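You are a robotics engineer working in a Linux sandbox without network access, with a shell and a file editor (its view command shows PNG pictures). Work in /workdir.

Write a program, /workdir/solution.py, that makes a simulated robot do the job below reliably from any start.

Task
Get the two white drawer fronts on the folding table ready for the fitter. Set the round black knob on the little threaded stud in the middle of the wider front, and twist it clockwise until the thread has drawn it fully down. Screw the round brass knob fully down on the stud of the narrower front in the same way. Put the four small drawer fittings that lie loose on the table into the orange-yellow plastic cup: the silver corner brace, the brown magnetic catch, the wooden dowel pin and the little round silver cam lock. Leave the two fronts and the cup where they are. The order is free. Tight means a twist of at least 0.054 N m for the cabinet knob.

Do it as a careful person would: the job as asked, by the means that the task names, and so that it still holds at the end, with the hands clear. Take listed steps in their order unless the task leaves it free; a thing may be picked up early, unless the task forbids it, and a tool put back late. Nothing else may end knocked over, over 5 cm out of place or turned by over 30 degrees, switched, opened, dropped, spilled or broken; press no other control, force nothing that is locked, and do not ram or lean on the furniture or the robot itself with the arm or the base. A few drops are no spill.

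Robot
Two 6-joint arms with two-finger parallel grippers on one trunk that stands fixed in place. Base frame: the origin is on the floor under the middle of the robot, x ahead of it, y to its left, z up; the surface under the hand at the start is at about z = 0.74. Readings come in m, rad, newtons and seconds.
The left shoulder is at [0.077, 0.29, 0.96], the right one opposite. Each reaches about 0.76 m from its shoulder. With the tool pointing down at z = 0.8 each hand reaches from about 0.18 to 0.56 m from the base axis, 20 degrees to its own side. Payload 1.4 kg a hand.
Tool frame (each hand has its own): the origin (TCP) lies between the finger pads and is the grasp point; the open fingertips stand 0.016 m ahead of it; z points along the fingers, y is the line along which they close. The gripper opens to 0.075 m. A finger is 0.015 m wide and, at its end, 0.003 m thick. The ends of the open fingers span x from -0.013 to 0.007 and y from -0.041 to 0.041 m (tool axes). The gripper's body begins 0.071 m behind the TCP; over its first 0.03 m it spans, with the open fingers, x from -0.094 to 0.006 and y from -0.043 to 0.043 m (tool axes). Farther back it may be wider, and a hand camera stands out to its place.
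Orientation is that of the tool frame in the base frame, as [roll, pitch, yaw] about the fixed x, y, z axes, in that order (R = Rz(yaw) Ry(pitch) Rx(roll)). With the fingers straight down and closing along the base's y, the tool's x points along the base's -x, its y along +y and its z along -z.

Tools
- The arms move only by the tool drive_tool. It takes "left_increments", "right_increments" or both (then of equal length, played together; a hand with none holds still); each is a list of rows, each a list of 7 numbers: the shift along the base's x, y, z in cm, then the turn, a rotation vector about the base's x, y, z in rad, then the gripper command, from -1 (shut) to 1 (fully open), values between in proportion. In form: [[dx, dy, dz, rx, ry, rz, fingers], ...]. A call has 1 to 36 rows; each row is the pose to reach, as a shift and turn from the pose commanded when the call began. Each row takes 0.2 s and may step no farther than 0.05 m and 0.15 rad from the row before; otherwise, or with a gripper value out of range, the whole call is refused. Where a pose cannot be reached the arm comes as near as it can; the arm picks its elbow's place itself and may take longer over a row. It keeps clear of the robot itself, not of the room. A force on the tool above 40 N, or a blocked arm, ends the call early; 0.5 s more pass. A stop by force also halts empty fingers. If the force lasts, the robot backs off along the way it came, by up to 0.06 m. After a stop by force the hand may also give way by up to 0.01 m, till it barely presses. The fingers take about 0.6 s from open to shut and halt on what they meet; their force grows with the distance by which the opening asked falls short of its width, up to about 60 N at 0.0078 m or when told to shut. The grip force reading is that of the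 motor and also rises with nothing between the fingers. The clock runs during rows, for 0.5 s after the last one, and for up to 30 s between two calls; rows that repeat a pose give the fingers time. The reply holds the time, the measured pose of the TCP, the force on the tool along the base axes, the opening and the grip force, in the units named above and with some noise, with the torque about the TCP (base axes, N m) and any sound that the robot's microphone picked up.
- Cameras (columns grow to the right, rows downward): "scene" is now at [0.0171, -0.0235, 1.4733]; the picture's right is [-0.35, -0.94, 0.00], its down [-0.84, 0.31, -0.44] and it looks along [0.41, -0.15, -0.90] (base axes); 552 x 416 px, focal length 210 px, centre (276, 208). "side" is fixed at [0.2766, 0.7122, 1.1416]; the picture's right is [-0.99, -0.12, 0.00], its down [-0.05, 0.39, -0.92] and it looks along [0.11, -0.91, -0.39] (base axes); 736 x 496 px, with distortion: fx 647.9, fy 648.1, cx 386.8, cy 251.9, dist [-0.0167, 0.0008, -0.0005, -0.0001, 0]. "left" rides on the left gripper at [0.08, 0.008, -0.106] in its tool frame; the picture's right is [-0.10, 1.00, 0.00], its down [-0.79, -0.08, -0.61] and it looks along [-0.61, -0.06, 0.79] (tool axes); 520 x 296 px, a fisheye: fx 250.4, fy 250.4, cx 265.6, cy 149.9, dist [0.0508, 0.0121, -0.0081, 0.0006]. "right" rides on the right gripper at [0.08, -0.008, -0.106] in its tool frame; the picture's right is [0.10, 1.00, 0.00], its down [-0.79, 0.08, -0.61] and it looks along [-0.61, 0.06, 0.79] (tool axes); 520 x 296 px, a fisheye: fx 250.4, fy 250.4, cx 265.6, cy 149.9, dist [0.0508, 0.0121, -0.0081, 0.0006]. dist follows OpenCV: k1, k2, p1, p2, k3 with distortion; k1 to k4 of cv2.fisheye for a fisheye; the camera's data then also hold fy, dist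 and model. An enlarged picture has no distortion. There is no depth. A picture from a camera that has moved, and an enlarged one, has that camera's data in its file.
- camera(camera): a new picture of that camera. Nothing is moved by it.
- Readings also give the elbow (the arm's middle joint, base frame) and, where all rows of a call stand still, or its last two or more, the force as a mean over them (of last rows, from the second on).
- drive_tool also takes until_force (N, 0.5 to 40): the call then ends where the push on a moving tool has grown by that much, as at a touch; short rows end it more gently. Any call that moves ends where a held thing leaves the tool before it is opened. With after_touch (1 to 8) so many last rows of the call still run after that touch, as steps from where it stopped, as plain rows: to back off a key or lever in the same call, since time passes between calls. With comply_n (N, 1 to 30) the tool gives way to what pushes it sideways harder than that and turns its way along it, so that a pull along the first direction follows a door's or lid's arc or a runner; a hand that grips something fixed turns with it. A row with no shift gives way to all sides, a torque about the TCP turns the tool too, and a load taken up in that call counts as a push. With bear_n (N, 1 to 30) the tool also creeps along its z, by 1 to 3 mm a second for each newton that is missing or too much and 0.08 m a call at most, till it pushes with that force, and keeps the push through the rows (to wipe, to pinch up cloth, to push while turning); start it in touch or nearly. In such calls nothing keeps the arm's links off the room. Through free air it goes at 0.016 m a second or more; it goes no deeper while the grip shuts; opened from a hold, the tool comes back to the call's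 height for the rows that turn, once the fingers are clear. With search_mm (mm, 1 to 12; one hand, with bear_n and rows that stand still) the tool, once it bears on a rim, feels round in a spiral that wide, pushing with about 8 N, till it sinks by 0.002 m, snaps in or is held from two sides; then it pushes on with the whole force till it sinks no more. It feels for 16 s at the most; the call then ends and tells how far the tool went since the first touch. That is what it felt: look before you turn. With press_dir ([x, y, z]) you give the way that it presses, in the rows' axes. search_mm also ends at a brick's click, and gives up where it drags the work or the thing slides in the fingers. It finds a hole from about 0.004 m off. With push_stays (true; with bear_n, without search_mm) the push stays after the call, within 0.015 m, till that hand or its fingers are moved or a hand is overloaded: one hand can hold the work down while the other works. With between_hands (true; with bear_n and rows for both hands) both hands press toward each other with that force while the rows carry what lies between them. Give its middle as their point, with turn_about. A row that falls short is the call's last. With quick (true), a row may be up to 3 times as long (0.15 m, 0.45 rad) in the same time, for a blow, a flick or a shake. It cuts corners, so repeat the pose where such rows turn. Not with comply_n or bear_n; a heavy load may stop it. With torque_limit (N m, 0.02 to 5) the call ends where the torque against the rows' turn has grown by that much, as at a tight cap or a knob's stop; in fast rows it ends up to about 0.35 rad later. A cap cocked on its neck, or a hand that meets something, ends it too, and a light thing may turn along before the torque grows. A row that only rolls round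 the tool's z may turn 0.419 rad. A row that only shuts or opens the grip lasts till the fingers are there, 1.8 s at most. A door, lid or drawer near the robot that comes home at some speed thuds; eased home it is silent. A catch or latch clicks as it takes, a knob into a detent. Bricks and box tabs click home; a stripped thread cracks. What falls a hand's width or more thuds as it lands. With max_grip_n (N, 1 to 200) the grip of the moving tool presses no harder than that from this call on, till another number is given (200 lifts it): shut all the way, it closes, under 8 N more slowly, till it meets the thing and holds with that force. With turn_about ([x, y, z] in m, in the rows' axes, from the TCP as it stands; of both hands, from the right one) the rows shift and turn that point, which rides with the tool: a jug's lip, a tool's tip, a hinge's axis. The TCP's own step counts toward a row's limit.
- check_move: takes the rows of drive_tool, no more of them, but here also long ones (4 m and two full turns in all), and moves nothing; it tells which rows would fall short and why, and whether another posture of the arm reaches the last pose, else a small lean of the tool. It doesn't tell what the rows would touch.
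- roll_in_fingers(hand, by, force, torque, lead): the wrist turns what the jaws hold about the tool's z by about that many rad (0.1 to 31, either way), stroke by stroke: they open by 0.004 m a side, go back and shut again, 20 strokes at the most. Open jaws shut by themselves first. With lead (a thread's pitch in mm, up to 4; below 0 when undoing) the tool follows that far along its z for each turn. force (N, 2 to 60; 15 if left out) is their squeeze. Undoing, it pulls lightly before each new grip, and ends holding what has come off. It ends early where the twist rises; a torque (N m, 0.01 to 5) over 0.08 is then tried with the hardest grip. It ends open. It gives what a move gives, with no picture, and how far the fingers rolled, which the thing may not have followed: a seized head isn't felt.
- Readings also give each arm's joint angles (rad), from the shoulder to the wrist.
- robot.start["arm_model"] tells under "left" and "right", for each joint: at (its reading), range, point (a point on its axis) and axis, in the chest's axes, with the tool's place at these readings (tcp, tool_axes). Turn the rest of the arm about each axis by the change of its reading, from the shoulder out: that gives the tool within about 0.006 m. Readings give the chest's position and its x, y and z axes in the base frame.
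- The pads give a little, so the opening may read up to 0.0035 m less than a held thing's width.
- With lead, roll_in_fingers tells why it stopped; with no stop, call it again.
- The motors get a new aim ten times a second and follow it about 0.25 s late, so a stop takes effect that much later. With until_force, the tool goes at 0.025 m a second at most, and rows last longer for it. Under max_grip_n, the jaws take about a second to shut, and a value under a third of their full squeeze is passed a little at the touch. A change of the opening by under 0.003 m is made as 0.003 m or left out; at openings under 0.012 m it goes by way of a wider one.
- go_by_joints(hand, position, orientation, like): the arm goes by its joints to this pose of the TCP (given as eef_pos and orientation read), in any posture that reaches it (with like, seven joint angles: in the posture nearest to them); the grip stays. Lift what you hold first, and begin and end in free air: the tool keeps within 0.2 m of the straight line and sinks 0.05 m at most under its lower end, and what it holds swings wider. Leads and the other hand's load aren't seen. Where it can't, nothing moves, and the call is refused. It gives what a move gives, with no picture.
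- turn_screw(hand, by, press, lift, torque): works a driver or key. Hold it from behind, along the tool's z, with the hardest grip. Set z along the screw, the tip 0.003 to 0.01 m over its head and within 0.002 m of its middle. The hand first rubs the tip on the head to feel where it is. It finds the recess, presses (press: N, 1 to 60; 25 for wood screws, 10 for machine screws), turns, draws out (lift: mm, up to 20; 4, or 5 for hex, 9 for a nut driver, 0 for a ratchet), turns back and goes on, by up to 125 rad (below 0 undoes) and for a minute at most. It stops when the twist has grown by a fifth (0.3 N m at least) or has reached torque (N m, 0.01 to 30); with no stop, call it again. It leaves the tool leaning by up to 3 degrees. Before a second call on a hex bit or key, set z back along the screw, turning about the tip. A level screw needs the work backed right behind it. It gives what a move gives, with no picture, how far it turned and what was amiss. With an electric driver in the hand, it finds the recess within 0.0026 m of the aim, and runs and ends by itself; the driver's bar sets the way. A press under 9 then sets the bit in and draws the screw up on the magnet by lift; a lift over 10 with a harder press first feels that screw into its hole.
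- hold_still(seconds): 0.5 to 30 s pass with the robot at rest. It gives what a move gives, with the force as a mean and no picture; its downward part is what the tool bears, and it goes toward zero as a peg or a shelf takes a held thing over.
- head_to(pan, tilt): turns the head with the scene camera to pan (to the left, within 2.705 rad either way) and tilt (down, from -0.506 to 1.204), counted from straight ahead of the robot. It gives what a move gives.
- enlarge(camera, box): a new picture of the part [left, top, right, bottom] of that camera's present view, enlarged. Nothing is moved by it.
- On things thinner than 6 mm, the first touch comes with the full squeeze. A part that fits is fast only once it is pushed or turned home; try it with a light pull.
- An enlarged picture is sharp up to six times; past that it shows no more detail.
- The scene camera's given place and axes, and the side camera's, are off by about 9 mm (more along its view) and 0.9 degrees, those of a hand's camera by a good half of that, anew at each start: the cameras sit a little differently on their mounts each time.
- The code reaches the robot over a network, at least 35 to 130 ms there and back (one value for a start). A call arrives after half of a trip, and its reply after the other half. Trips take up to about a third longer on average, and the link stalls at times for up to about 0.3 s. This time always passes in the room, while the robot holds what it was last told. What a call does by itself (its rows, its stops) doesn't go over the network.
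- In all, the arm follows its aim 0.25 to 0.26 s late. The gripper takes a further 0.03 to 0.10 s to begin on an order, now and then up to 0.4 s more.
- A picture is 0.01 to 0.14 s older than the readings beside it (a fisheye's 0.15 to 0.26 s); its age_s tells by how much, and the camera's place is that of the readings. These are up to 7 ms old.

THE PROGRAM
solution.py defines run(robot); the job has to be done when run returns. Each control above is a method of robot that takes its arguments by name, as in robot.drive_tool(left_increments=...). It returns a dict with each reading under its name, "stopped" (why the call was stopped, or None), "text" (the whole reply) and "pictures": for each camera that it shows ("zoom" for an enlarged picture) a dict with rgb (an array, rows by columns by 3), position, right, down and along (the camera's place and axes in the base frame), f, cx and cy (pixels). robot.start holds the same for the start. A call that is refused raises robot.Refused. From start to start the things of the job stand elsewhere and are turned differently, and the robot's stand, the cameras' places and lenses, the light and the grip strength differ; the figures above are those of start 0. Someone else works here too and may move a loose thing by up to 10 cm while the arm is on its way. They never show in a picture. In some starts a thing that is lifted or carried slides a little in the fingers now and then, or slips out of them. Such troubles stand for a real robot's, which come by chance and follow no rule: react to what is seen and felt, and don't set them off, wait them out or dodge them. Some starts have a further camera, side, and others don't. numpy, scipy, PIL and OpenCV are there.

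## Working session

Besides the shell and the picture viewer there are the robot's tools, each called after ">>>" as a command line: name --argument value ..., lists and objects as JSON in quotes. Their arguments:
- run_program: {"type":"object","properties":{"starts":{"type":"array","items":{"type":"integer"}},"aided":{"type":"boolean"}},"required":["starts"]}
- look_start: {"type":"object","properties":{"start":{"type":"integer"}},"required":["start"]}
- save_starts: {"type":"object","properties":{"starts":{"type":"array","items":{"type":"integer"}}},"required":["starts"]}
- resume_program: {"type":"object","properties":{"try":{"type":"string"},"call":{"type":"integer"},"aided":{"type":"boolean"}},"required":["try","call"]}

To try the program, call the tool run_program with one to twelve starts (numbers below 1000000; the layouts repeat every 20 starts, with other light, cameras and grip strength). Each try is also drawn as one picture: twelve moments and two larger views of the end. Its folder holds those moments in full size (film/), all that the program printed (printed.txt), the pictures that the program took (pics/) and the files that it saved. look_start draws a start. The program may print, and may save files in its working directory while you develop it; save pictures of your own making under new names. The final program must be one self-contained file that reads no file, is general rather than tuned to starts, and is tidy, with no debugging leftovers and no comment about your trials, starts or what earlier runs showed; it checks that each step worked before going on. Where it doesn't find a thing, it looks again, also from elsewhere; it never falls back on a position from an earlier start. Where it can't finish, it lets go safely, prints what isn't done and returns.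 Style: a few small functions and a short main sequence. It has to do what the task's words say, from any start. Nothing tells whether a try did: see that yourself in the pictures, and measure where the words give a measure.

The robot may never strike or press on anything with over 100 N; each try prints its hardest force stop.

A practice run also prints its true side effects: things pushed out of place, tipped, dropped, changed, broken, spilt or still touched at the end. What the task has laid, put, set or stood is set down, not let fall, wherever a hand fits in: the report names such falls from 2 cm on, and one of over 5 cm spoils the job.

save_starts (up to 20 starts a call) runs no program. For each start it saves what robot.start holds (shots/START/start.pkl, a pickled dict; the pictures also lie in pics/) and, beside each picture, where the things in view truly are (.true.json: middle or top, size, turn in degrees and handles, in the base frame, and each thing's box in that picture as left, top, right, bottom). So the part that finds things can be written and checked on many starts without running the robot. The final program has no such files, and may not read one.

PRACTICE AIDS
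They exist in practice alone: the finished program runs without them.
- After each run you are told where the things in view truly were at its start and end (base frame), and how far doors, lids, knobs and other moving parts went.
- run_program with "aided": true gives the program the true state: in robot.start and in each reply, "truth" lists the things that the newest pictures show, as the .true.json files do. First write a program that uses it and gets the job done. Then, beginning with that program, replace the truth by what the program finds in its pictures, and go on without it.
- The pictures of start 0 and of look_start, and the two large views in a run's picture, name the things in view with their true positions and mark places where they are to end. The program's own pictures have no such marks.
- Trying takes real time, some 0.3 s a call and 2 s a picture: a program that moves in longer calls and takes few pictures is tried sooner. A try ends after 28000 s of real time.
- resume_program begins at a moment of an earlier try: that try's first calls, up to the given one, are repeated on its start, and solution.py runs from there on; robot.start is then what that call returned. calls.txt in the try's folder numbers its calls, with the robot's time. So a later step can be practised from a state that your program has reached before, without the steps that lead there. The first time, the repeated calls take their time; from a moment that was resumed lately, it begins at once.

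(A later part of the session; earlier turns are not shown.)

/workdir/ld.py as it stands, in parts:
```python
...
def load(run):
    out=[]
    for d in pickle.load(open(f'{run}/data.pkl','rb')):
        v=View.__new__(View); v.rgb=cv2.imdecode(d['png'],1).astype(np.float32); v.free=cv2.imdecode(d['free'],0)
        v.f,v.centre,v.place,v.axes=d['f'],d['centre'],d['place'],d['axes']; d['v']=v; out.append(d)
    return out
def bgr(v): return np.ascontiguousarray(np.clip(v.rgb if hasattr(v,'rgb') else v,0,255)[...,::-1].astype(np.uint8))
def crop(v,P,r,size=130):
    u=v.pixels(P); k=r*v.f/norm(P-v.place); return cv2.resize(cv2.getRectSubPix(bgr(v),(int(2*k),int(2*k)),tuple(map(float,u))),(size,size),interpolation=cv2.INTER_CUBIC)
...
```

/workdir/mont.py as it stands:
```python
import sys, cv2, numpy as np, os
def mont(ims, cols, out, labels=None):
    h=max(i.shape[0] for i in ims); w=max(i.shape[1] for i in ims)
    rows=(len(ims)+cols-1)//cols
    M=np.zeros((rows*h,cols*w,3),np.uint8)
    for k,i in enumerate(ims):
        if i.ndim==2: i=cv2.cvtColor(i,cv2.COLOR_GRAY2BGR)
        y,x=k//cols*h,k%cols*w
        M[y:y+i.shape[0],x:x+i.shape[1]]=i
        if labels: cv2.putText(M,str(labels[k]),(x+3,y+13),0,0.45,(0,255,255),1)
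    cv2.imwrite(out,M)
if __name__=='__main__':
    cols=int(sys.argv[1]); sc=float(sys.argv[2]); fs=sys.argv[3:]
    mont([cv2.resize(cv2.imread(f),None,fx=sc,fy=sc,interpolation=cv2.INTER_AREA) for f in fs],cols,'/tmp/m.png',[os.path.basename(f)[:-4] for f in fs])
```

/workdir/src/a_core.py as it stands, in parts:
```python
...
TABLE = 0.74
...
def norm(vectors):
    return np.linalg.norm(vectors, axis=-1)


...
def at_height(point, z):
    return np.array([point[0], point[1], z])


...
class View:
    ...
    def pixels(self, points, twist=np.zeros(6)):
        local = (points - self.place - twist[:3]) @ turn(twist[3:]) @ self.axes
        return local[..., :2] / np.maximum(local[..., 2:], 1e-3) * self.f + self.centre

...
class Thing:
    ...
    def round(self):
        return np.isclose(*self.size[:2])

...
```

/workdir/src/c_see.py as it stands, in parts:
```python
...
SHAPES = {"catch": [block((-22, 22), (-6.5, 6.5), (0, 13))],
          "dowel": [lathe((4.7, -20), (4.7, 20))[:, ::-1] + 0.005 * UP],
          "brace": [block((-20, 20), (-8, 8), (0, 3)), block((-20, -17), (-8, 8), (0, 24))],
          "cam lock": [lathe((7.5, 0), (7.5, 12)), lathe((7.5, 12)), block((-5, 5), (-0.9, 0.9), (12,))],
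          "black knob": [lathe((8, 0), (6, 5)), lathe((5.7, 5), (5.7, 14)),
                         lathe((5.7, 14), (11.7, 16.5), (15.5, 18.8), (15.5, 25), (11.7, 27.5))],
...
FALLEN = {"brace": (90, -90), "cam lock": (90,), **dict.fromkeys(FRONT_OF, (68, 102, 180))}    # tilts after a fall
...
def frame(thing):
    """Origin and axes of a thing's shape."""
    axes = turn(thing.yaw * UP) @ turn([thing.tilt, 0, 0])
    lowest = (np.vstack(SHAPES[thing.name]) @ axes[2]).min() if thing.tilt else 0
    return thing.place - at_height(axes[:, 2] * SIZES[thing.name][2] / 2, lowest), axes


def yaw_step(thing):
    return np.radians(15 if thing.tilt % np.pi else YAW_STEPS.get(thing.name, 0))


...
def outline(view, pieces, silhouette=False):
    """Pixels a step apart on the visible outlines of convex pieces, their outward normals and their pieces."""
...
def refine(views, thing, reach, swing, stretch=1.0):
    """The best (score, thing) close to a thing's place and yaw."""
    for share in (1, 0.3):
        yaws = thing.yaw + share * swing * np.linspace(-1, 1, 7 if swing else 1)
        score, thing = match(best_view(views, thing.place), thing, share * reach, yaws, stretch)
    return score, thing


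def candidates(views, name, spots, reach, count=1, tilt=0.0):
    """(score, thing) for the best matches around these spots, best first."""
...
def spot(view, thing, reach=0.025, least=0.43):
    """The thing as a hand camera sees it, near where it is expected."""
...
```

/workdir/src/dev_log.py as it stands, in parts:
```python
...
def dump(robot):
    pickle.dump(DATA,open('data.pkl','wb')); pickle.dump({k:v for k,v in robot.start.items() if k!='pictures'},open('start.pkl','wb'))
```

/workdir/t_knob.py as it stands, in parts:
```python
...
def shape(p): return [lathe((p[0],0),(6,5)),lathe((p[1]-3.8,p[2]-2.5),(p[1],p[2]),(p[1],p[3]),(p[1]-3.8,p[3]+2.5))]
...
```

```bash
cd /workdir && cat runs/016_start91/printed.txt | head -30; grep -n "==\|TROUBLE\|found cam\|grasp \|spot cam" runs/016_start91/dev.txt | sed "s/'//g" | cut -c1-170 | head -70
```

```text
cam lock: the cam lock is not where it was
cam lock: the cam lock is not where it was
brace: dropped for practice 0.079
black knob: dropped for practice 0.052
brass knob: dropped for practice 0.034
brass knob: stopped in row 6 (left hand): the held thing left the tool; the commanded pose is now the measured one
cam lock: the cam lock is not where it was
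cam lock: the cam lock is not where it was
cam lock: dropped for practice 0.054
cam lock: it is not in the fingers
Not done: cam lock.
4:  found cam lock [(0.73, 637, 224, 740, 0, *), (0.4, 653, -155, 740, -6), (0.34, 308, 153, 740, 120), (0.31, 308, -31, 740, -8)]
9:== dowel 8 39 5.5
23:  grasp left [631.9 153.3 756.9] z [28.6  1.2] y [-2.4 57.2  0. ] 35.5 tilt 0.0
47:== cam lock 68 172 110.4
48:  grasp left [631.5 224.6 756.9] z [28.4 -3.8] y [ 7.5 56.8  0. ] 41.0 tilt 0.0
49:   spot cam lock 0.59 [ 6.5 -0.2] 0.0
50:   spot cam lock 0.07 [50.8 -1.3] 42.0
51:TROUBLE cam lock the cam lock is not where it was 75
55:  found cam lock [(0.76, 717, 216, 740, 12, *), (0.59, 715, 216, 740, 108, t90), (0.38, 653, -156, 740, 12), (0.34, 308, 154, 740, 114)]
60:== cam lock 85 217 128.8
73:  grasp left [708.9 217.5 755.6] z [40.2 -5.1] y [ 7.2 56.8  0. ] 41.0 tilt 0.0
74:   spot cam lock 0.47 [11.6  0.3] -2.0
75:   spot cam lock 0.35 [ 4.4 -1.2] -2.0
76:TROUBLE cam lock the cam lock is not where it was 111
80:  found cam lock [(np.float64(0.6), 717, 218, 740, 0, *), (np.float64(0.54), 716, 217, 740, 106, t90), (0.43, 653, -154, 740, 12), (0.34, 308, 156, 740, 126)]
85:== catch 121 340 201.0
99:  grasp right [640.3 -85.3 756.1] z [36.8  2.3] y [-3.6 57.2  0. ] 42.0 tilt 0.0
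125:== brace 183 481 320.4
126:  grasp right [ 629.3 -154.7  756.9] z [28.6  0. ] y [ 0.  57.3  0. ] 42.0 tilt 0.0
135:TROUBLE brace dropped for practice 0.079 205
139:  found cam lock [(np.float64(0.57), 716, 217, 740, -6, *), (np.float64(0.54), 714, 216, 740, 104, t90), (0.35, 624, -168, 740, 106), (0.33, 624, -168, 740, 120)]
144:== brace 215 575 365.5
157:  grasp right [ 626.2 -168.1  756.9] z [27.9  6.5] y [-13.1  55.8   0. ] 42.0 tilt 0.0
178:== black knob 268 713 480.8
179:  grasp right [375.4 -55.4 770. ] z [0. 0.] y [-35.1  45.3   0. ] 60.0 tilt 0.0
188:TROUBLE black knob dropped for practice 0.052 289
192:  found cam lock [(np.float64(0.59), 717, 216, 740, 0, *), (np.float64(0.55), 715, 216, 740, 108, t90), (0.34, 559, 31, 740, 12, t90), (0.33, 308, 154, 740, 114)]
197:== black knob 299 805 524.9
210:  grasp right [ 388.2 -127.5  757.9] z [ 19.4 -19.4] y [-40.5 -40.5   0. ] 58.0 tilt 180.0
223:  grasp right [ 487.2 -230.6  774.8] z [0. 0.] y [-52.8 -22.2   0. ] 58.0 tilt 102.0
235:  grasp right [ 481.1 -214.8  776.6] z [  6.6 -15.6] y [-52.7 -22.5   0. ] 58.0 tilt 68.0
247:  grasp right [ 484.2 -223.4  788.9] z [0. 0.] y [-10.2  56.4   0. ] 60.0 tilt 0.0
411:== brass knob 647 1539 1127.1
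424:  grasp left [377.4 124.  770. ] z [0. 0.] y [27.8 50.1  0. ] 60.0 tilt 0.0
432:TROUBLE brass knob dropped for practice 0.034 683
436:  found cam lock [(np.float64(0.61), 716, 218, 740, 0, *), (np.float64(0.55), 715, 217, 740, 108, t90), (0.49, 451, 37, 740, 353, t90), (0.48, 502, -110, 759, 74, t90
441:== brass knob 693 1655 1193.6
454:  grasp left [358.3 181.3 757.9] z [-27.5   0. ] y [ 0.  57.3  0. ] 58.0 tilt 180.0
467:  grasp left [484.9 285.  775.4] z [0. 0.] y [-56.1 -11.5   0. ] 58.0 tilt 102.0
479:  grasp left [482.2 296.6 777.2] z [  3.3 -16.6] y [-56.2 -11.1   0. ] 58.0 tilt 68.0
487:TROUBLE brass knob stopped in row 6 (left hand): the held thing left the tool; the commanded pose is now the measured one 778
491:  found cam lock [(np.float64(0.57), 716, 218, 740, 0, *), (np.float64(0.52), 714, 218, 740, 106, t90), (0.44, 502, -110, 759, 76, t90), (0.44, 502, -110, 759, 76, t9
496:== cam lock 788 1895 1378.6
509:  grasp left [708.8 219.2 755.6] z [40.2 -5. ] y [ 7.1 56.9  0. ] 41.0 tilt 0.0
510:   spot cam lock 0.5 [9.  2.2] 0.0
511:   spot cam lock 0.34 [ 4.6 -1.4] 0.0
512:TROUBLE cam lock the cam lock is not where it was 814
516:  found cam lock [(np.float64(0.53), 713, 214, 740, 111, t90, *), (0.44, 452, 34, 740, 350, t90), (0.44, 501, -114, 759, 80, t90), (np.float64(0.39), 716, 215, 740, 0
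521:== cam lock 824 2007 1457.0
534:  grasp left [705.  214.  759.9] z [40.6  7.4] y [-20.6  52.2 -11.4] 41.0 tilt 90.0
535:   spot cam lock 0.15 [13.7  8.8] 108.0
536:TROUBLE cam lock the cam lock is not where it was 847
540:  found cam lock [(np.float64(0.44), 716, 218, 740, -6, *), (0.43, 502, -110, 759, 71, t90), (np.float64(0.41), 715, 217, 740, 111, t90), (0.38, 505, -112, 759, 80)]
545:== brass knob 857 2120 1532.3
558:  grasp left [479.7 379.  757.6] z [-4.4 16.4] y [55.3 14.8  0. ] 58.0 tilt 68.0
571:  grasp left [483.5 289.  789.3] z [0. 0.] y [ 1.5 57.3  0. ] 60.0 tilt 0.0
646:== cam lock 1009 2481 1827.6
647:  grasp left [708.5 219.  755.6] z [40.2 -5. ] y [ 7.1 56.9  0. ] 41.0 tilt 0.0
648:   spot cam lock 0.5 [3.2 3.2] -0.0
649:   spot cam lock 0.45 [-2.  -0.1] -0.0
656:TROUBLE cam lock dropped for practice 0.054 1031
660:  found cam lock [(0.45, 501, -111, 759, 73, t90), (0.45, 501, -111, 759, 73, t90), (0.42, 506, -112, 759, 60), (0.42, 506, -112, 759, 60)]
677:  found cam lock [(0.4, 495, 180, 759, 118, t90), (0.33, 574, 333, 740, 182, t90), (0.32, 574, 332, 740, 182, t90), (np.float64(0.29), 700, 217, 740, 335, t90)]
690:  found cam lock [(0.38, 566, 65, 740, -4, t90), (0.37, 463, 320, 759, 0), (0.36, 501, 199, 759, 53, t90), (0.35, 532, 317, 759, -18)]
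691:  found cam lock [(0.64, 515, -115, 759, 111, t90), (0.6, 515, -114, 759, 110, t90), (0.6, 514, -114, 759, 294, t90), (0.51, 443, 21, 759, 268, t90, *)]
692:== cam lock 1090 2658 1976.8
693:  grasp left [442.7  22.  775. ] z [0. 0.] y [57.3 -2.   0. ] 38.0 tilt 90.0
694:   spot cam lock 0.59 [-1.2  0.2] 269.5
695:   spot cam lock 0.59 [0.9 1.3] 268.0
700:TROUBLE cam lock it is not in the fingers 1102
```

```bash
cd /workdir && cat ld.py; ls runs/016_start91 | head; cat t_last.py
```

```text
import pickle,glob,os
from mont import mont
for f in ('a_core','b_arm','c_see','d_plan'):
    if os.path.exists(f'/workdir/src/{f}.py'): exec(compile(open(f'/workdir/src/{f}.py').read(),f,'exec'))
def log(*a): pass
def keep(*a,**k): pass
def mm(v): return (np.asarray(v)*1000).round(1)
def dg(v): return np.degrees(v).round(1)
np.set_printoptions(suppress=True,precision=3,linewidth=200)
def load(run):
    out=[]
    for d in pickle.load(open(f'{run}/data.pkl','rb')):
        v=View.__new__(View); v.rgb=cv2.imdecode(d['png'],1).astype(np.float32); v.free=cv2.imdecode(d['free'],0)
        v.f,v.centre,v.place,v.axes=d['f'],d['centre'],d['place'],d['axes']; d['v']=v; out.append(d)
    return out
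def bgr(v): return np.ascontiguousarray(np.clip(v.rgb if hasattr(v,'rgb') else v,0,255)[...,::-1].astype(np.uint8))
def crop(v,P,r,size=130):
    u=v.pixels(P); k=r*v.f/norm(P-v.place); return cv2.resize(cv2.getRectSubPix(bgr(v),(int(2*k),int(2*k)),tuple(map(float,u))),(size,size),interpolation=cv2.INTER_CUBIC)
NOM={'wide front':(.41,-.16),'narrow front':(.4,.14),'cup':(.56,-.01),'catch':(.54,-.13),'brace':(.54,-.2),'dowel':(.53,.11),'cam lock':(.53,.18),'black knob':(.27,-.1),'brass knob':(.27,.08)}
OFF={11:(.1,.05),12:(.1,.05),4:(.05,-.1),14:(.05,-.1),16:(-.05,-.1),19:(-.05,-.1),1:(.05,.05),7:(0,-.1),10:(0,-.05),13:(.05,-.05),17:(.05,-.05),15:(.05,0)}
def world(run):
    o=OFF.get(int(run.split('start')[1])%20,(0,0))
    return {n:Thing(n,at_height(np.add(p,o),TABLE),np.pi/2*('front' in n)) for n,p in NOM.items()}
def tiles_of(run,D):
    if '/006_' in run:
        W=world(run); tw,_,_=fit_fronts(D[0]['v'],[W['wide front'],W['narrow front']],(0.02,0.03),(1e-4,1e-4),24)
        vs=[d['v'] for d in D[1:5]]
        for v in vs: v.nudge(tw)
        return vs
    return [d['v'] for d in D if d['tag']=='tile'][:4]
def tint_at(v,P,r=2):
    usual = np.median(tints(np.log(v.rgb[::8, ::8] + 10))[v.free[::8, ::8] > 0], 0)
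    u=v.pixels(P).round().astype(int)
    return np.median(tints(np.log(v.rgb[u[1]-r:u[1]+r+1,u[0]-r:u[0]+r+1]+10)).reshape(-1,3),0)-usual
calls.txt
data.pkl
dev.txt
film
film.png
pics
printed.txt
solution.py
start.pkl
from ld import *
import sys
ims=[];L=[]
for s in sys.argv[2:]:
    D=load(f'runs/{sys.argv[1]}_start{s}'); d=[d for d in D if d['tag']=='wide'][-1]
    ims.append(cv2.resize(bgr(d['v']),None,fx=0.75,fy=0.75,interpolation=cv2.INTER_AREA)); L.append(s)
    T=[d for d in D if d['tag'] in('tile','wide')][-5:]
    print(s,{(t['name'][:7],tuple(t['centre']),t['tilt']) for d in T for t in d['truth'] if t['name'] in('cam lock','corner brace','cabinet knob')})
mont(ims,3,'/tmp/m.png',L)
```

```bash
cd /workdir && cat > t_cam.py <<'E'
from ld import *
import sys
ims=[];L=[]
for run in sys.argv[2:]:
    D=load('runs/'+run)
    for d in D:
        if d['tag']==sys.argv[1]:
            v=d['v']; nm={'brace':'corner brace','catch':'magnetic catch'}.get(sys.argv[1],sys.argv[1])
            T=[t for t in d['truth'] if t['name']==nm]
            if not T: continue
            t=T[0]; P=np.array(t['centre'])
            ims.append(crop(v,P,0.028,200)); L.append(f"{run[-2:]} {d['n']} t{t['tilt']}")
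mont(ims[:40],8,'/tmp/m.png',L[:40])
E
python3 t_cam.py "cam lock" 016_start91 016_start93 016_start96 016_start84
```

```text
(no output)
```

View /tmp/m.png

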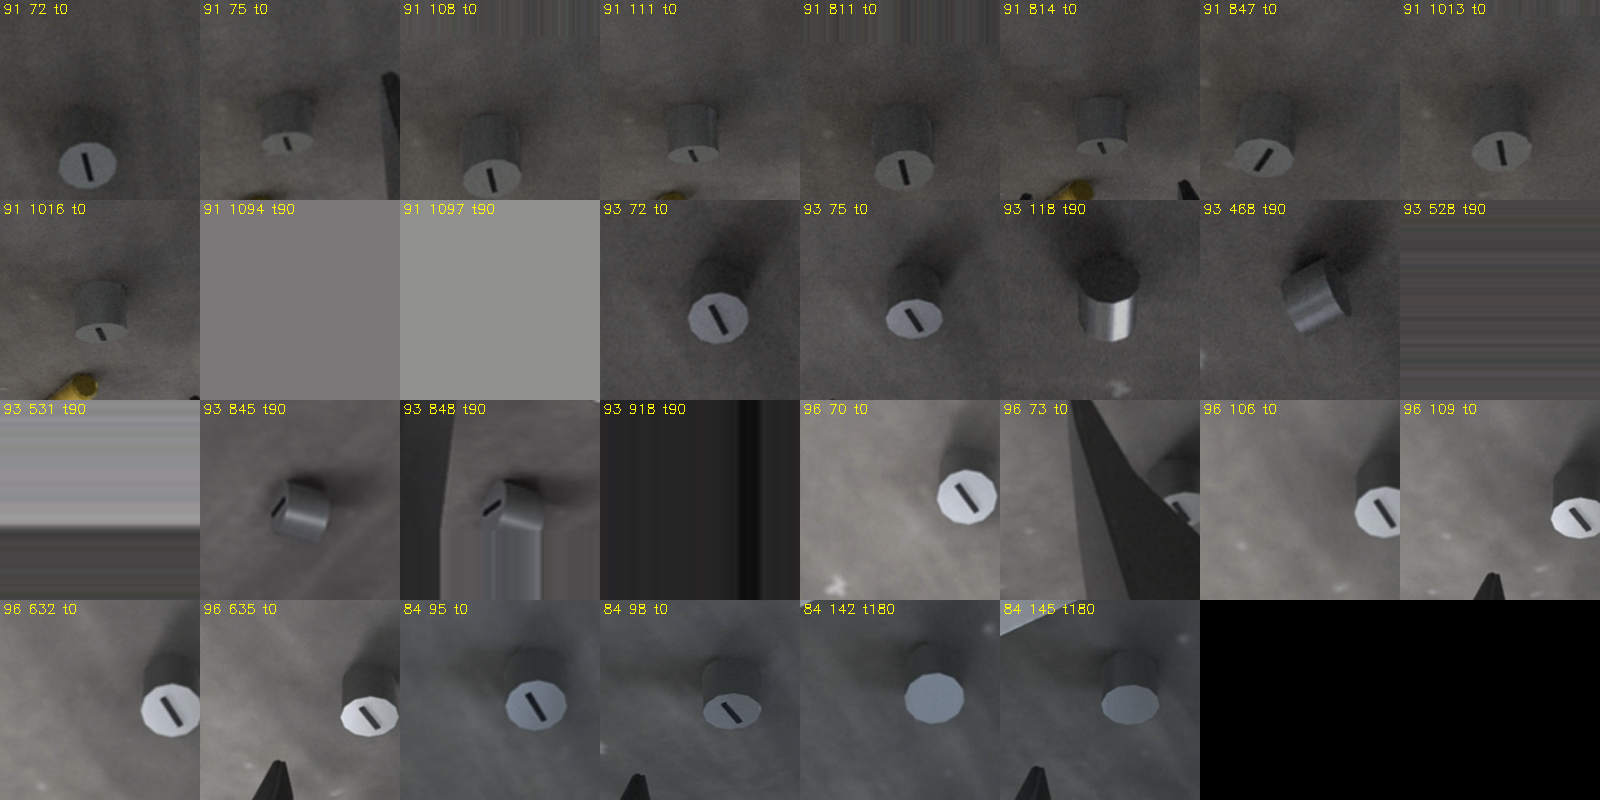

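```bash
cd /workdir && cat > t_spot.py <<'E'
from ld import *
import sys,glob
from multiprocessing import Pool
NM={'brace':'corner brace','catch':'magnetic catch','dowel':'dowel pin','cam lock':'cam lock'}
def one(run):
    out=[]
    try: D=load(run)
    except Exception as e: return out
    for d in D:
        if d['tag'] in NM:
            v=d['v']; T=[t for t in d['truth'] if t['name']==NM[d['tag']]]
            if not T: continue
            t=T[0]; P=at_height(t['centre'],TABLE)
            u=v.pixels(P)
            if not(40<u[0]<v.rgb.shape[1]-40 and 40<u[1]<v.rgb.shape[0]-40): continue
            tilts=[0] if abs(t['tilt']-90)>30 else FALLEN.get(d['tag'],(0,))
            best=max((c for tl in tilts for c in candidates([v],d['tag'],[P],0.025,1,np.radians(tl))),key=lambda p:p[0],default=(0,None))
            if best[1] is None: out.append((run[5:],d['n'],d['tag'],t['tilt'],0,0,0,0)); continue
            th=best[1]
            s,seen=refine([v],th,0.025,yaw_step(th))
            # false: the same view with the thing masked out
            import copy
            w=copy.copy(v); w.free=v.free.copy(); o,a=frame(th)
            h=cv2.convexHull(v.pixels(np.vstack(SHAPES[th.name])@a.T+o).astype(np.int32)); m=np.zeros_like(w.free); cv2.fillConvexPoly(m,h,1); m=cv2.dilate(m,np.ones((13,13),np.uint8)); w.free[m>0]=0
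            f,_=refine([w],th,0.035,yaw_step(th))
            out.append((run[5:],d['n'],d['tag'],t['tilt'],round(s,2),round(f,2),round(norm((seen.place-P)[:2])*1000),round(v.place[2]-TABLE,3)))
    return out
if __name__=='__main__':
    runs=sorted(glob.glob('runs/01[0-6]_start*'))
    R=sum(Pool(8).map(one,runs),[])
    pickle.dump(R,open('/tmp/spot.pkl','wb'))
    for n in NM:
        for ly in (0,1):
            r=[x for x in R if x[2]==n and (abs(x[3]-90)<30)==ly]
            if r: print(n,ly,len(r),'true',np.percentile([x[4] for x in r],[0,2,5,10,25,50]),'false',np.percentile([x[5] for x in r],[50,75,90,95,100]))
    for x in R:
        if x[4]<0.48: print(x)
E
nproc; python3 -c "
import pickle
D=pickle.load(open('runs/016_start91/data.pkl','rb'))
print({t['name'] for d in D for t in d['truth']})"; time python3 t_spot.py
```

```text
2
{'parts cup', 'cam lock', 'heat pump remote cooler button', 'heat pump remote', 'middle nail', 'heat pump remote warmer button', 'right nail', 'magnetic catch', 'heat pump remote power button', 'deep drawer front', 'oak tread sample', 'left nail', 'corner brace', 'dowel pin', 'tape measure', 'small drawer front', 'cabinet knob', 'marker', 'nailing block', 'claw hammer', 'open stain tin'}multiprocessing.pool.RemoteTraceback: 
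"""
Traceback (most recent call last):
  File "/workdir/t_spot.py", line 26, in one
    out.append((run[5:],d['n'],d['tag'],t['tilt'],round(s,2),round(f,2),round(norm((seen.place-P)[:2])*1000),round(v.place[2]-TABLE,3)))
                        ~^^^^^
KeyError: 'n'
"""

The above exception was the direct cause of the following exception:

Traceback (most recent call last):
  File "/workdir/t_spot.py", line 30, in <module>
    R=sum(Pool(8).map(one,runs),[])
          ~~~~~~~~~~~^^^^^^^^^^
KeyError: 'n'

real	0m30.090s
user	0m50.271s
sys	0m4.344s
```

```bash
cd /workdir && sed -i "s/d\['n'\]/d.get('n')/g; s/Pool(8)/Pool(2)/" t_spot.py && time OMP_NUM_THREADS=1 python3 t_spot.py
```

```text
brace 0 76 true [0.38  0.47  0.52  0.595 0.63  0.66 ] false [0.2   0.21  0.24  0.253 0.28 ]
brace 1 10 true [0.51  0.514 0.519 0.528 0.562 0.61 ] false [0.16  0.212 0.22  0.22  0.22 ]
catch 0 66 true [0.    0.53  0.535 0.605 0.7   0.73 ] false [0.17  0.21  0.25  0.268 0.34 ]
dowel 0 73 true [0.55  0.649 0.678 0.72  0.75  0.8  ] false [0.   0.   0.   0.   0.55]
cam lock 0 87 true [0.    0.344 0.463 0.506 0.645 0.68 ] false [0.09  0.11  0.15  0.294 0.43 ]
cam lock 1 3 true [0.37  0.372 0.374 0.378 0.39  0.41 ] false [0.13  0.135 0.138 0.139 0.14 ]
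('011_start44', None, 'brace', 0, 0.38, 0.17, 26, np.float64(0.12))
('012_start64', None, 'cam lock', 0, 0.47, 0.06, 3, np.float64(0.089))
('016_start84', 203, 'catch', 0, 0, 0, 0, 0)
('016_start91', 75, 'cam lock', 0, 0.42, 0.39, 16, np.float64(0.099))
('016_start91', 111, 'cam lock', 0, 0.35, 0.42, 25, np.float64(0.064))
('016_start91', 190, 'brace', 0, 0.44, 0.22, 13, np.float64(0.101))
('016_start91', 814, 'cam lock', 0, 0.33, 0.43, 21, np.float64(0.061))
('016_start91', 1016, 'cam lock', 0, 0.46, 0.41, 9, np.float64(0.063))
('016_start93', 118, 'cam lock', 90, 0.37, 0.14, 12, np.float64(0.147))
('016_start93', 468, 'cam lock', 90, 0.41, 0.09, 4, np.float64(0.168))
('016_start96', 73, 'cam lock', 0, 0, 0, 0, 0)
real	1m9.369s
user	1m48.075s
sys	0m1.086s
```

```bash
cd /workdir && cat > t_cam2.py <<'E'
from ld import *
import copy
ims=[];L=[]
def draw(im,v,th,col):
    o,a=frame(th); px,_,_=outline(v,[p@a.T+o for p in SHAPES[th.name]])
    for p in px[::3]: cv2.circle(im,tuple(np.rint(p).astype(int)),0,col,-1)
for run,ns in (('016_start91',(75,111,814,1016)),('016_start93',(118,468,845,848))):
    for d in load('runs/'+run):
        if d['tag']=='cam lock' and d['n'] in ns:
            v=d['v']; t=[t for t in d['truth'] if t['name']=='cam lock'][0]; P=at_height(t['centre'],TABLE)
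            im=bgr(v); im=np.clip(im*1.6,0,255).astype(np.uint8)
            c=candidates([v],'cam lock',[P],0.025,1,np.radians(t['tilt']))
            if c:
                s,th=c[0]; draw(im,v,th,(0,255,0))
                w=copy.copy(v); w.free=v.free.copy(); o,a=frame(th)
                h=cv2.convexHull(v.pixels(np.vstack(SHAPES[th.name])@a.T+o).astype(np.int32)); m=np.zeros_like(w.free); cv2.fillConvexPoly(m,h,1); m=cv2.dilate(m,np.ones((13,13),np.uint8)); w.free[m>0]=0
                f,th2=refine([w],th,0.035,yaw_step(th)); draw(im,v,th2,(0,0,255))
            else: s=f=0
            ims.append(cv2.resize(im,(400,400*im.shape[0]//im.shape[1]))); L.append(f"{d['n']} {s:.2f} {f:.2f}")
mont(ims,4,'/tmp/m.png',L)
E
python3 t_cam2.py
```

```text
(no output)
```

View /tmp/m.png

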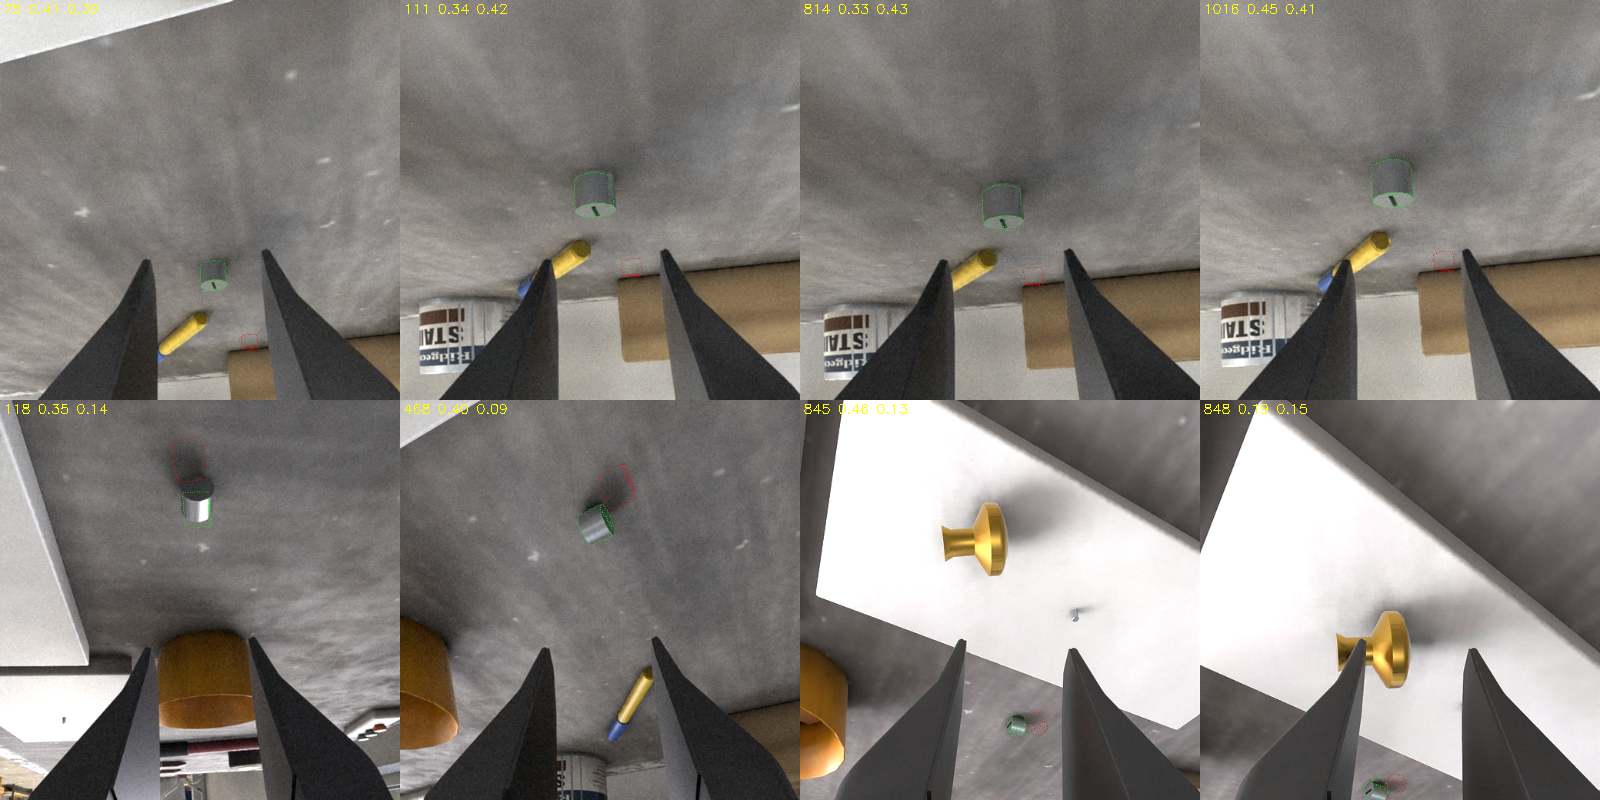

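```bash
cd /workdir && for s in 84 96 87; do echo "--- $s"; grep  "== b[lr]a[cs][ks]\|TROUBLE b[lr]a[cs][ks]\|TROUBLE surv\|found b[lr]a[cs][ks]\|tilt [1-9]\|landing\|landed" runs/016_start$s/dev.txt | sed "s/'//g; s/np.float64//g" | awk '/== b/{f=1} f' | cut -c1-125 | awk '!(/found/ && seen[substr($0,1,14) substr($0,27,10)]++)' | head -48; done
```

```text
--- 84
== black knob 353 933 635.4
TROUBLE black knob dropped for practice 0.031 371
  found black knob [(0.7, 356, -171, 740, 0, t180, *), (0.69, 355, -171, 740, 0, t180), (0.6, 349, -167, 740, 0), (0.58, 349,
  found brass knob [(0.8, 318, -12, 740, 0, *), (0.31, 603, -102, 740, 0), (0.23, 611, -136, 740, 0), (0.23, 611, -136, 740, 
== black knob 381 1017 672.8
  grasp right [ 348.1 -170.6  756.6] z [32.4  0. ] y [ 0.  57.3  0. ] 58.0 tilt 180.0
  landing [ 423.9 -358.9  758.9] 102.0 z [-2.2 36.8]
  landed # 430 [(cabine, [0.426, -0.379, 0.772], -106.0, 68, 0.749)]
  grasp right [ 423.5 -353.   773.6] z [  2.7 -44.8] y [57.2  3.4  0. ] 58.0 tilt 102.0
  landing [ 418.4 -354.3  760.4] 0.0 z [-2.6 36.8]
  landed # 458 [(cabine, [0.423, -0.367, 0.772], -122.0, 68, 0.749)]
TROUBLE black knob the black knob does not look as it should 465
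  found black knob [((0.65), 419, -358, 759, 1, t68, *), ((0.53), 421, -361, 759, 232, t68), ((0.4), 416, -353, 759, 17, t102
  found brass knob [(0.8, 317, -12, 740, 0, *), (0.33, 601, -99, 740, 0), (0.22, 608, -132, 740, 0), (0.2, 610, -135, 740, 0)
== brass knob 475 1281 847.1
TROUBLE brass knob the front is not where it was 488
  found brass knob [(0.78, 316, -13, 740, 0, *), (0.3, 621, -139, 740, 252, t68), (0.28, 620, -140, 740, 242, t68), (0.28, 32
== brass knob 497 1383 909.9
TROUBLE brass knob dropped for practice 0.038 535
  found black knob [((0.65), 421, -355, 759, 1, t68, *), ((0.54), 421, -358, 759, 222, t68), ((0.41), 420, -357, 759, 0, t180
  found brass knob [(0.79, 302, -79, 740, 0, *), (0.7, 308, -80, 740, 0, t180), (0.51, 310, -81, 740, 258, t68), (0.35, 300, 
== black knob 545 1571 1012.5
  grasp right [ 421.2 -362.7  776.6] z [-0.4 16.9] y [57.3  1.5  0. ] 58.0 tilt 68.0
  landing [ 431.8 -177.6  758.6] 0.0 z [42.2 13.9]
  landed # 589 [(cabine, [0.439, -0.186, 0.773], 3.0, 0, 0.759)]
== brass knob 692 1928 1306.0
TROUBLE brass knob the front is not where it was 706
  found black knob [(0.91, 452, -254, 759, 0, *), (0.91, 453, -255, 759, 0), (0.25, 195, -202, 740, 0), (0.23, 236, 209, 740,
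  found brass knob [(0.81, 299, -81, 740, 0, *), (0.75, 305, -83, 740, 0, t180), (0.51, 308, -83, 740, 255, t68), (0.33, 296,
== brass knob 715 1996 1338.3
TROUBLE brass knob the brass knob is not where it was 784
  found black knob [(0.91, 453, -254, 759, 0, *), (0.9, 452, -254, 759, 0), (0.24, 195, -202, 740, 0), (0.22, 236, 209, 740, 
  found brass knob [(0.81, 297, -75, 740, 0, *), (0.73, 303, -77, 740, 0, t180), (0.47, 305, -78, 740, 251, t68), (0.32, 646,
== brass knob 801 2268 1509.2
TROUBLE brass knob the brass knob is not where it was 859
  found black knob [(0.92, 452, -255, 759, 0, *), (0.92, 452, -255, 759, 0), (0.25, 236, 214, 740, 0), (0.25, 236, 214, 740, 
  found brass knob [(0.8, 298, -75, 740, 0, *), (0.7, 304, -77, 740, 0, t180), (0.67, 304, -76, 740, 0, t180), (0.49, 306, -7
== brass knob 876 2453 1658.3
TROUBLE brass knob the brass knob is not where it was 928
  found black knob [(0.91, 453, -255, 759, 0, *), (0.91, 453, -255, 759, 0), (0.26, 240, 205, 740, 0), (0.24, 523, -538, 740,
  found brass knob [(0.78, 297, -71, 740, 0, *), (0.69, 303, -72, 740, 0, t180), (0.49, 304, -73, 740, 245, t68), (0.32, 299,
--- 96
== black knob 272 831 508.5
TROUBLE black knob dropped for practice 0.035 289
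  found black knob [(0.32, 131, -374, 740, 148, t102), (0.32, 725, -504, 740, 235, t102), (0.32, 270, -355, 740, 94, t68), (0
  found brass knob [(0.82, 224, -9, 740, 0, *), (0.3, 508, -85, 740, 0), (0.23, 532, -137, 740, 0), (0.22, 532, -138, 740, 0)
  found black knob [(0.35, 368, -113, 759, 178, t68), (0.33, 161, -177, 740, 92, t102), (0.32, 158, -103, 740, 90, t102), (0.
  found black knob [(0.29, 332, -79, 759, -2, t68), (0.28, 438, -85, 740, 200, t68), (0.27, 432, -74, 740, 0), (0.27, 432, -7
  found black knob [(0.39, 514, -88, 740, 296, t102), (0.37, 523, -96, 740, 233, t68), (0.34, 519, -86, 740, 0, t180), (0.29,
  found black knob [(0.44, 456, -554, 740, 224, t68, *), (0.44, 453, -555, 740, 204, t68), (0.4, 416, -92, 740, 356, t68), (0
== black knob 352 1139 684.4
  grasp right [ 450.8 -548.2  756.9] z [ 19.3 -19.6] y [40.9 40.2  0. ] 58.0 tilt 68.0
TROUBLE black knob the black knob is not where it was 357
  found black knob [(0.33, 725, -504, 740, 235, t102), (0.32, 697, 34, 740, 325, t102), (0.31, 269, -354, 740, 96, t68), (0.3
  found black knob [(0.35, 160, -137, 740, 93, t102), (0.35, 302, -114, 759, 176, t68), (0.35, 384, -105, 740, 182, t68), (0.
  found black knob [(0.26, 330, -78, 759, 2, t68), (0.26, 438, -84, 740, 196, t68), (0.26, 434, -80, 740, 166, t68), (0.25, 4
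  found black knob [(0.4, 416, -92, 740, -6, t68), ((0.39), 446, -540, 740, 27, t102), ((0.37), 446, -539, 740, 27, t102), (0
  found black knob [(0.32, 303, -117, 759, 173, t68), (0.3, 379, -116, 759, 185, t68), (0.3, 379, -115, 759, 185, t68), (0.28
  found black knob [(0.32, 525, 122, 740, 0, t180), (0.31, 520, 121, 740, 268, t102), (0.3, 165, 69, 740, 240, t68), (0.29, 4
  found black knob [(0.32, 424, -86, 740, 333, t102), (0.3, 488, 211, 740, 172, t68), (0.3, 414, -85, 740, -20, t68), (0.29, 
== brass knob 432 1461 899.4
TROUBLE brass knob stopped in row 6 (left hand): the held thing left the tool; the commanded pose is now the measured one 449
  found black knob [(0.35, 284, -11, 740, 88, t68), (0.31, 708, -451, 740, 256, t68), (0.31, 722, 256, 740, 278, t68), (0.3, 
  found brass knob [(0.86, 266, -2, 740, 0, *), (0.85, 266, -2, 740, 0), (0.77, 272, -3, 740, 0, t180), (0.76, 272, -3, 740, 
  found black knob [(0.35, 382, -104, 740, 182, t68), (0.33, 163, -154, 740, 92, t102), (0.32, 162, -150, 740, 92, t102), (0.
  found black knob [(0.31, 401, -71, 759, 186, t68), (0.26, 330, -78, 759, 3, t68), (0.25, 655, 70, 740, 134, t68), (0.25, 53
  found black knob [(0.38, 513, -88, 740, 296, t102), (0.38, 523, -95, 740, 235, t68), (0.34, 518, -86, 740, 0, t180), (0.34,
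  found black knob [(0.37, 416, -91, 740, -6, t68), (0.37, 416, -91, 740, 353, t68), ((0.36), 452, -541, 740, 354, t102), ((0
  found black knob [(0.32, 379, -115, 759, 180, t68), (0.31, 303, -117, 759, 170, t68), (0.31, 379, -115, 759, 180, t68), (0.
  found black knob [(0.33, 281, -18, 740, 85, t68), (0.32, 520, 123, 740, 267, t102), (0.31, 520, 124, 740, 263, t102), (0.3,
== brass knob 523 1846 1134.7
TROUBLE brass knob dropped for practice 0.077 552
  found black knob [(0.35, 726, -503, 740, 236, t102), (0.33, 271, -361, 740, 100, t68), (0.33, 140, -386, 740, 147, t102), (
  found brass knob [(0.63, 275, 120, 740, 23, t68, *), (0.63, 276, 120, 740, 25, t68), (0.59, 274, 120, 740, 36, t102), (0.59
  found black knob [(0.35, 307, -114, 759, 182, t68), (0.34, 370, -113, 759, 182, t68), (0.33, 162, -149, 740, 90, t102), (0.
  found black knob [(0.31, 435, -91, 740, -2, t68), (0.26, 353, -80, 759, 5, t68), (0.25, 654, 69, 740, 136, t68), (0.24, 650
  found black knob [(0.37, 273, -339, 740, 115, t68), ((0.37), 447, -535, 740, 32, t102), (0.37, 552, -529, 740, 232, t68), (
  found black knob [(0.32, 310, -117, 759, 180, t68), (0.3, 384, -116, 759, 182, t68), (0.28, 373, -116, 759, 180, t68), (0.2
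  found black knob [(0.44, 280, 106, 740, 202, t102), (0.42, 279, 105, 740, 202, t102), (0.34, 165, 63, 740, 244, t68), (0.33
  found black knob [(0.42, 279, 136, 740, -1, t68), (0.32, 489, 211, 740, 170, t68), (0.31, 488, 212, 740, 166, t68), (0.3, 2
== brass knob 668 2348 1475.7
  grasp left [278.4 112.6 757.6] z [-6.8 15.5] y [52.5 22.8  0. ] 58.0 tilt 68.0
TROUBLE brass knob the fingertips do not get down beside it 679
  found black knob [(0.34, 270, -361, 740, 100, t68), (0.33, 286, 131, 740, 94, t68), (0.33, 527, -107, 740, 0), (0.32, 527, 
  found brass knob [((0.58), 273, 120, 740, 36, t102, *), ((0.58), 273, 120, 740, 36, t102), ((0.57), 273, 120, 740, 36, t102
  found black knob [(0.33, 163, -150, 740, 92, t102), (0.32, 161, -138, 740, 94, t102), (0.32, 291, -71, 740, 92, t68), (0.32
  found black knob [(0.33, 434, -90, 740, 348, t68), (0.27, 527, -107, 740, 33, t68), (0.25, 654, 69, 740, 136, t68), (0.25, 
  found black knob [(0.34, 523, -106, 740, 95, t102), (0.27, 360, -100, 740, 175, t68), (0.27, 388, -100, 740, 180, t68), (0.
  found black knob [(0.38, 273, -338, 740, 112, t68), (0.37, 273, -338, 740, 113, t68), ((0.37), 450, -538, 740, 353, t102), 
  found black knob [(0.31, 268, -201, 740, 85, t68), (0.31, 282, -166, 740, 272, t102), (0.3, 382, -115, 759, 185, t68), (0.2
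--- 87
== black knob 304 848 539.3
TROUBLE black knob dropped for practice 0.067 341
  found black knob [(0.71, 258, -91, 740, 0, *), (0.57, 264, -93, 740, 0, t180), (0.53, 515, -302, 740, 212, t68), (0.46, 511
  found brass knob [(0.84, 267, -22, 740, 0, *), (0.24, 689, 43, 740, 0), (0.23, 690, 42, 740, 0), (0.23, 558, -136, 740, 0)]
== black knob 351 1008 636.8
TROUBLE black knob the black knob does not look as it should 437
  found black knob [(0.52, 250, -93, 740, 0, *), (0.52, 256, -95, 740, 0, t180), (0.49, 517, -301, 740, 236, t68), (0.43, 510
  found brass knob [(0.84, 266, -21, 740, 0, *), (0.23, 558, -138, 740, 0), (0.23, 689, 42, 740, 0), (0.23, 558, -138, 740, 0
== brass knob 454 1337 835.4
TROUBLE brass knob dropped for practice 0.061 498
  found black knob [(0.63, 247, -95, 740, 0, *), (0.62, 252, -98, 740, 0, t180), (0.48, 517, -302, 740, 235, t68), (0.4, 510,
  found brass knob [(0.66, 313, -62, 740, 255, t68, *), (0.66, 313, -63, 740, 255, t68), (0.55, 302, -59, 740, 0), (0.55, 302
== brass knob 508 1562 949.8
  grasp right [306.2 -60.7 756.7] z [ 5.5 -1.5] y [-14.8 -55.3   0. ] 58.0 tilt 68.0
  landing [424.9 107.  760.1] 0.0 z [29.9 33.4]
  landed # 554 [(cabine, [0.421, 0.109, 0.773], 164.0, 0, 0.759)]
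TROUBLE survey the fronts edges are not where they were 693
  found black knob [(0.58, 246, -96, 740, 0, *), (0.56, 250, -98, 740, 0, t180), (0.52, 515, -301, 740, 235, t68), (0.42, 255
  found brass knob [(0.81, 396, 41, 759, 0, *), (0.8, 396, 41, 759, 0), (0.23, 550, -136, 740, 0), (0.22, 687, 42, 740, 0)]
  found black knob [(0.58, 252, -98, 740, 0, t180, *), (0.57, 245, -95, 740, 0), (0.49, 516, -302, 740, 230, t68), (0.43, 510
  found brass knob [(0.82, 397, 41, 759, 0, *), (0.81, 398, 41, 759, 0), (0.24, 688, 41, 740, 0), (0.22, 551, -137, 740, 0)]
== black knob 766 2330 1472.0
  grasp right [258.4 -97.9 757.9] z [-27.5   0. ] y [ 0.  57.3  0. ] 58.0 tilt 180.0
  landing [ 439.5 -371.4  759. ] 102.0 z [  1.5 -43.4]
  landed # 814 [(cabine, [0.459, -0.365, 0.776], -180.0, 102, 0.752)]
  grasp right [ 439.8 -378.7  775. ] z [0. 0.] y [-57.3  -2.    0. ] 58.0 tilt 102.0
  landing [ 439.7 -369.8  759.2] 68.0 z [-1.3 32. ]
  landed # 841 [(cabine, [0.447, -0.36, 0.772], -8.0, 68, 0.746)]
  grasp right [ 439.4 -362.2  776.8] z [  0.7 -16.9] y [-57.3  -2.2   0. ] 58.0 tilt 68.0
  landing [ 439.6 -369.1  759.2] 0.0 z [43.7 -7.9]
  landed # 867 [(cabine, [0.446, -0.359, 0.773], -122.0, 0, 0.759)]
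  found black knob [(0.91, 405, -257, 759, 0, *), (0.41, 509, -295, 740, 0), (0.31, 363, -234, 759, 0), (0.31, 363, -234, 759
  found brass knob [(0.81, 396, 42, 759, 0, *), (0.81, 396, 42, 759, 0), (0.24, 547, -106, 740, 0), (0.19, 568, -128, 740, 0)
  grasp right [ 535.1 -287.   756. ] z [0. 0.] y [-38.   42.9   0. ] 50.0 tilt 90.0
  found black knob [(0.91, 405, -253, 759, 0, *), (0.4, 503, -288, 740, 0), (0.39, 504, -288, 740, 0), (0.3, 289, -350, 740, 
  found brass knob [(0.78, 406, 48, 740, 0, *), (0.78, 406, 49, 740, 0), (0.28, 556, -131, 740, 0), (0.27, 556, -131, 740, 0)
```

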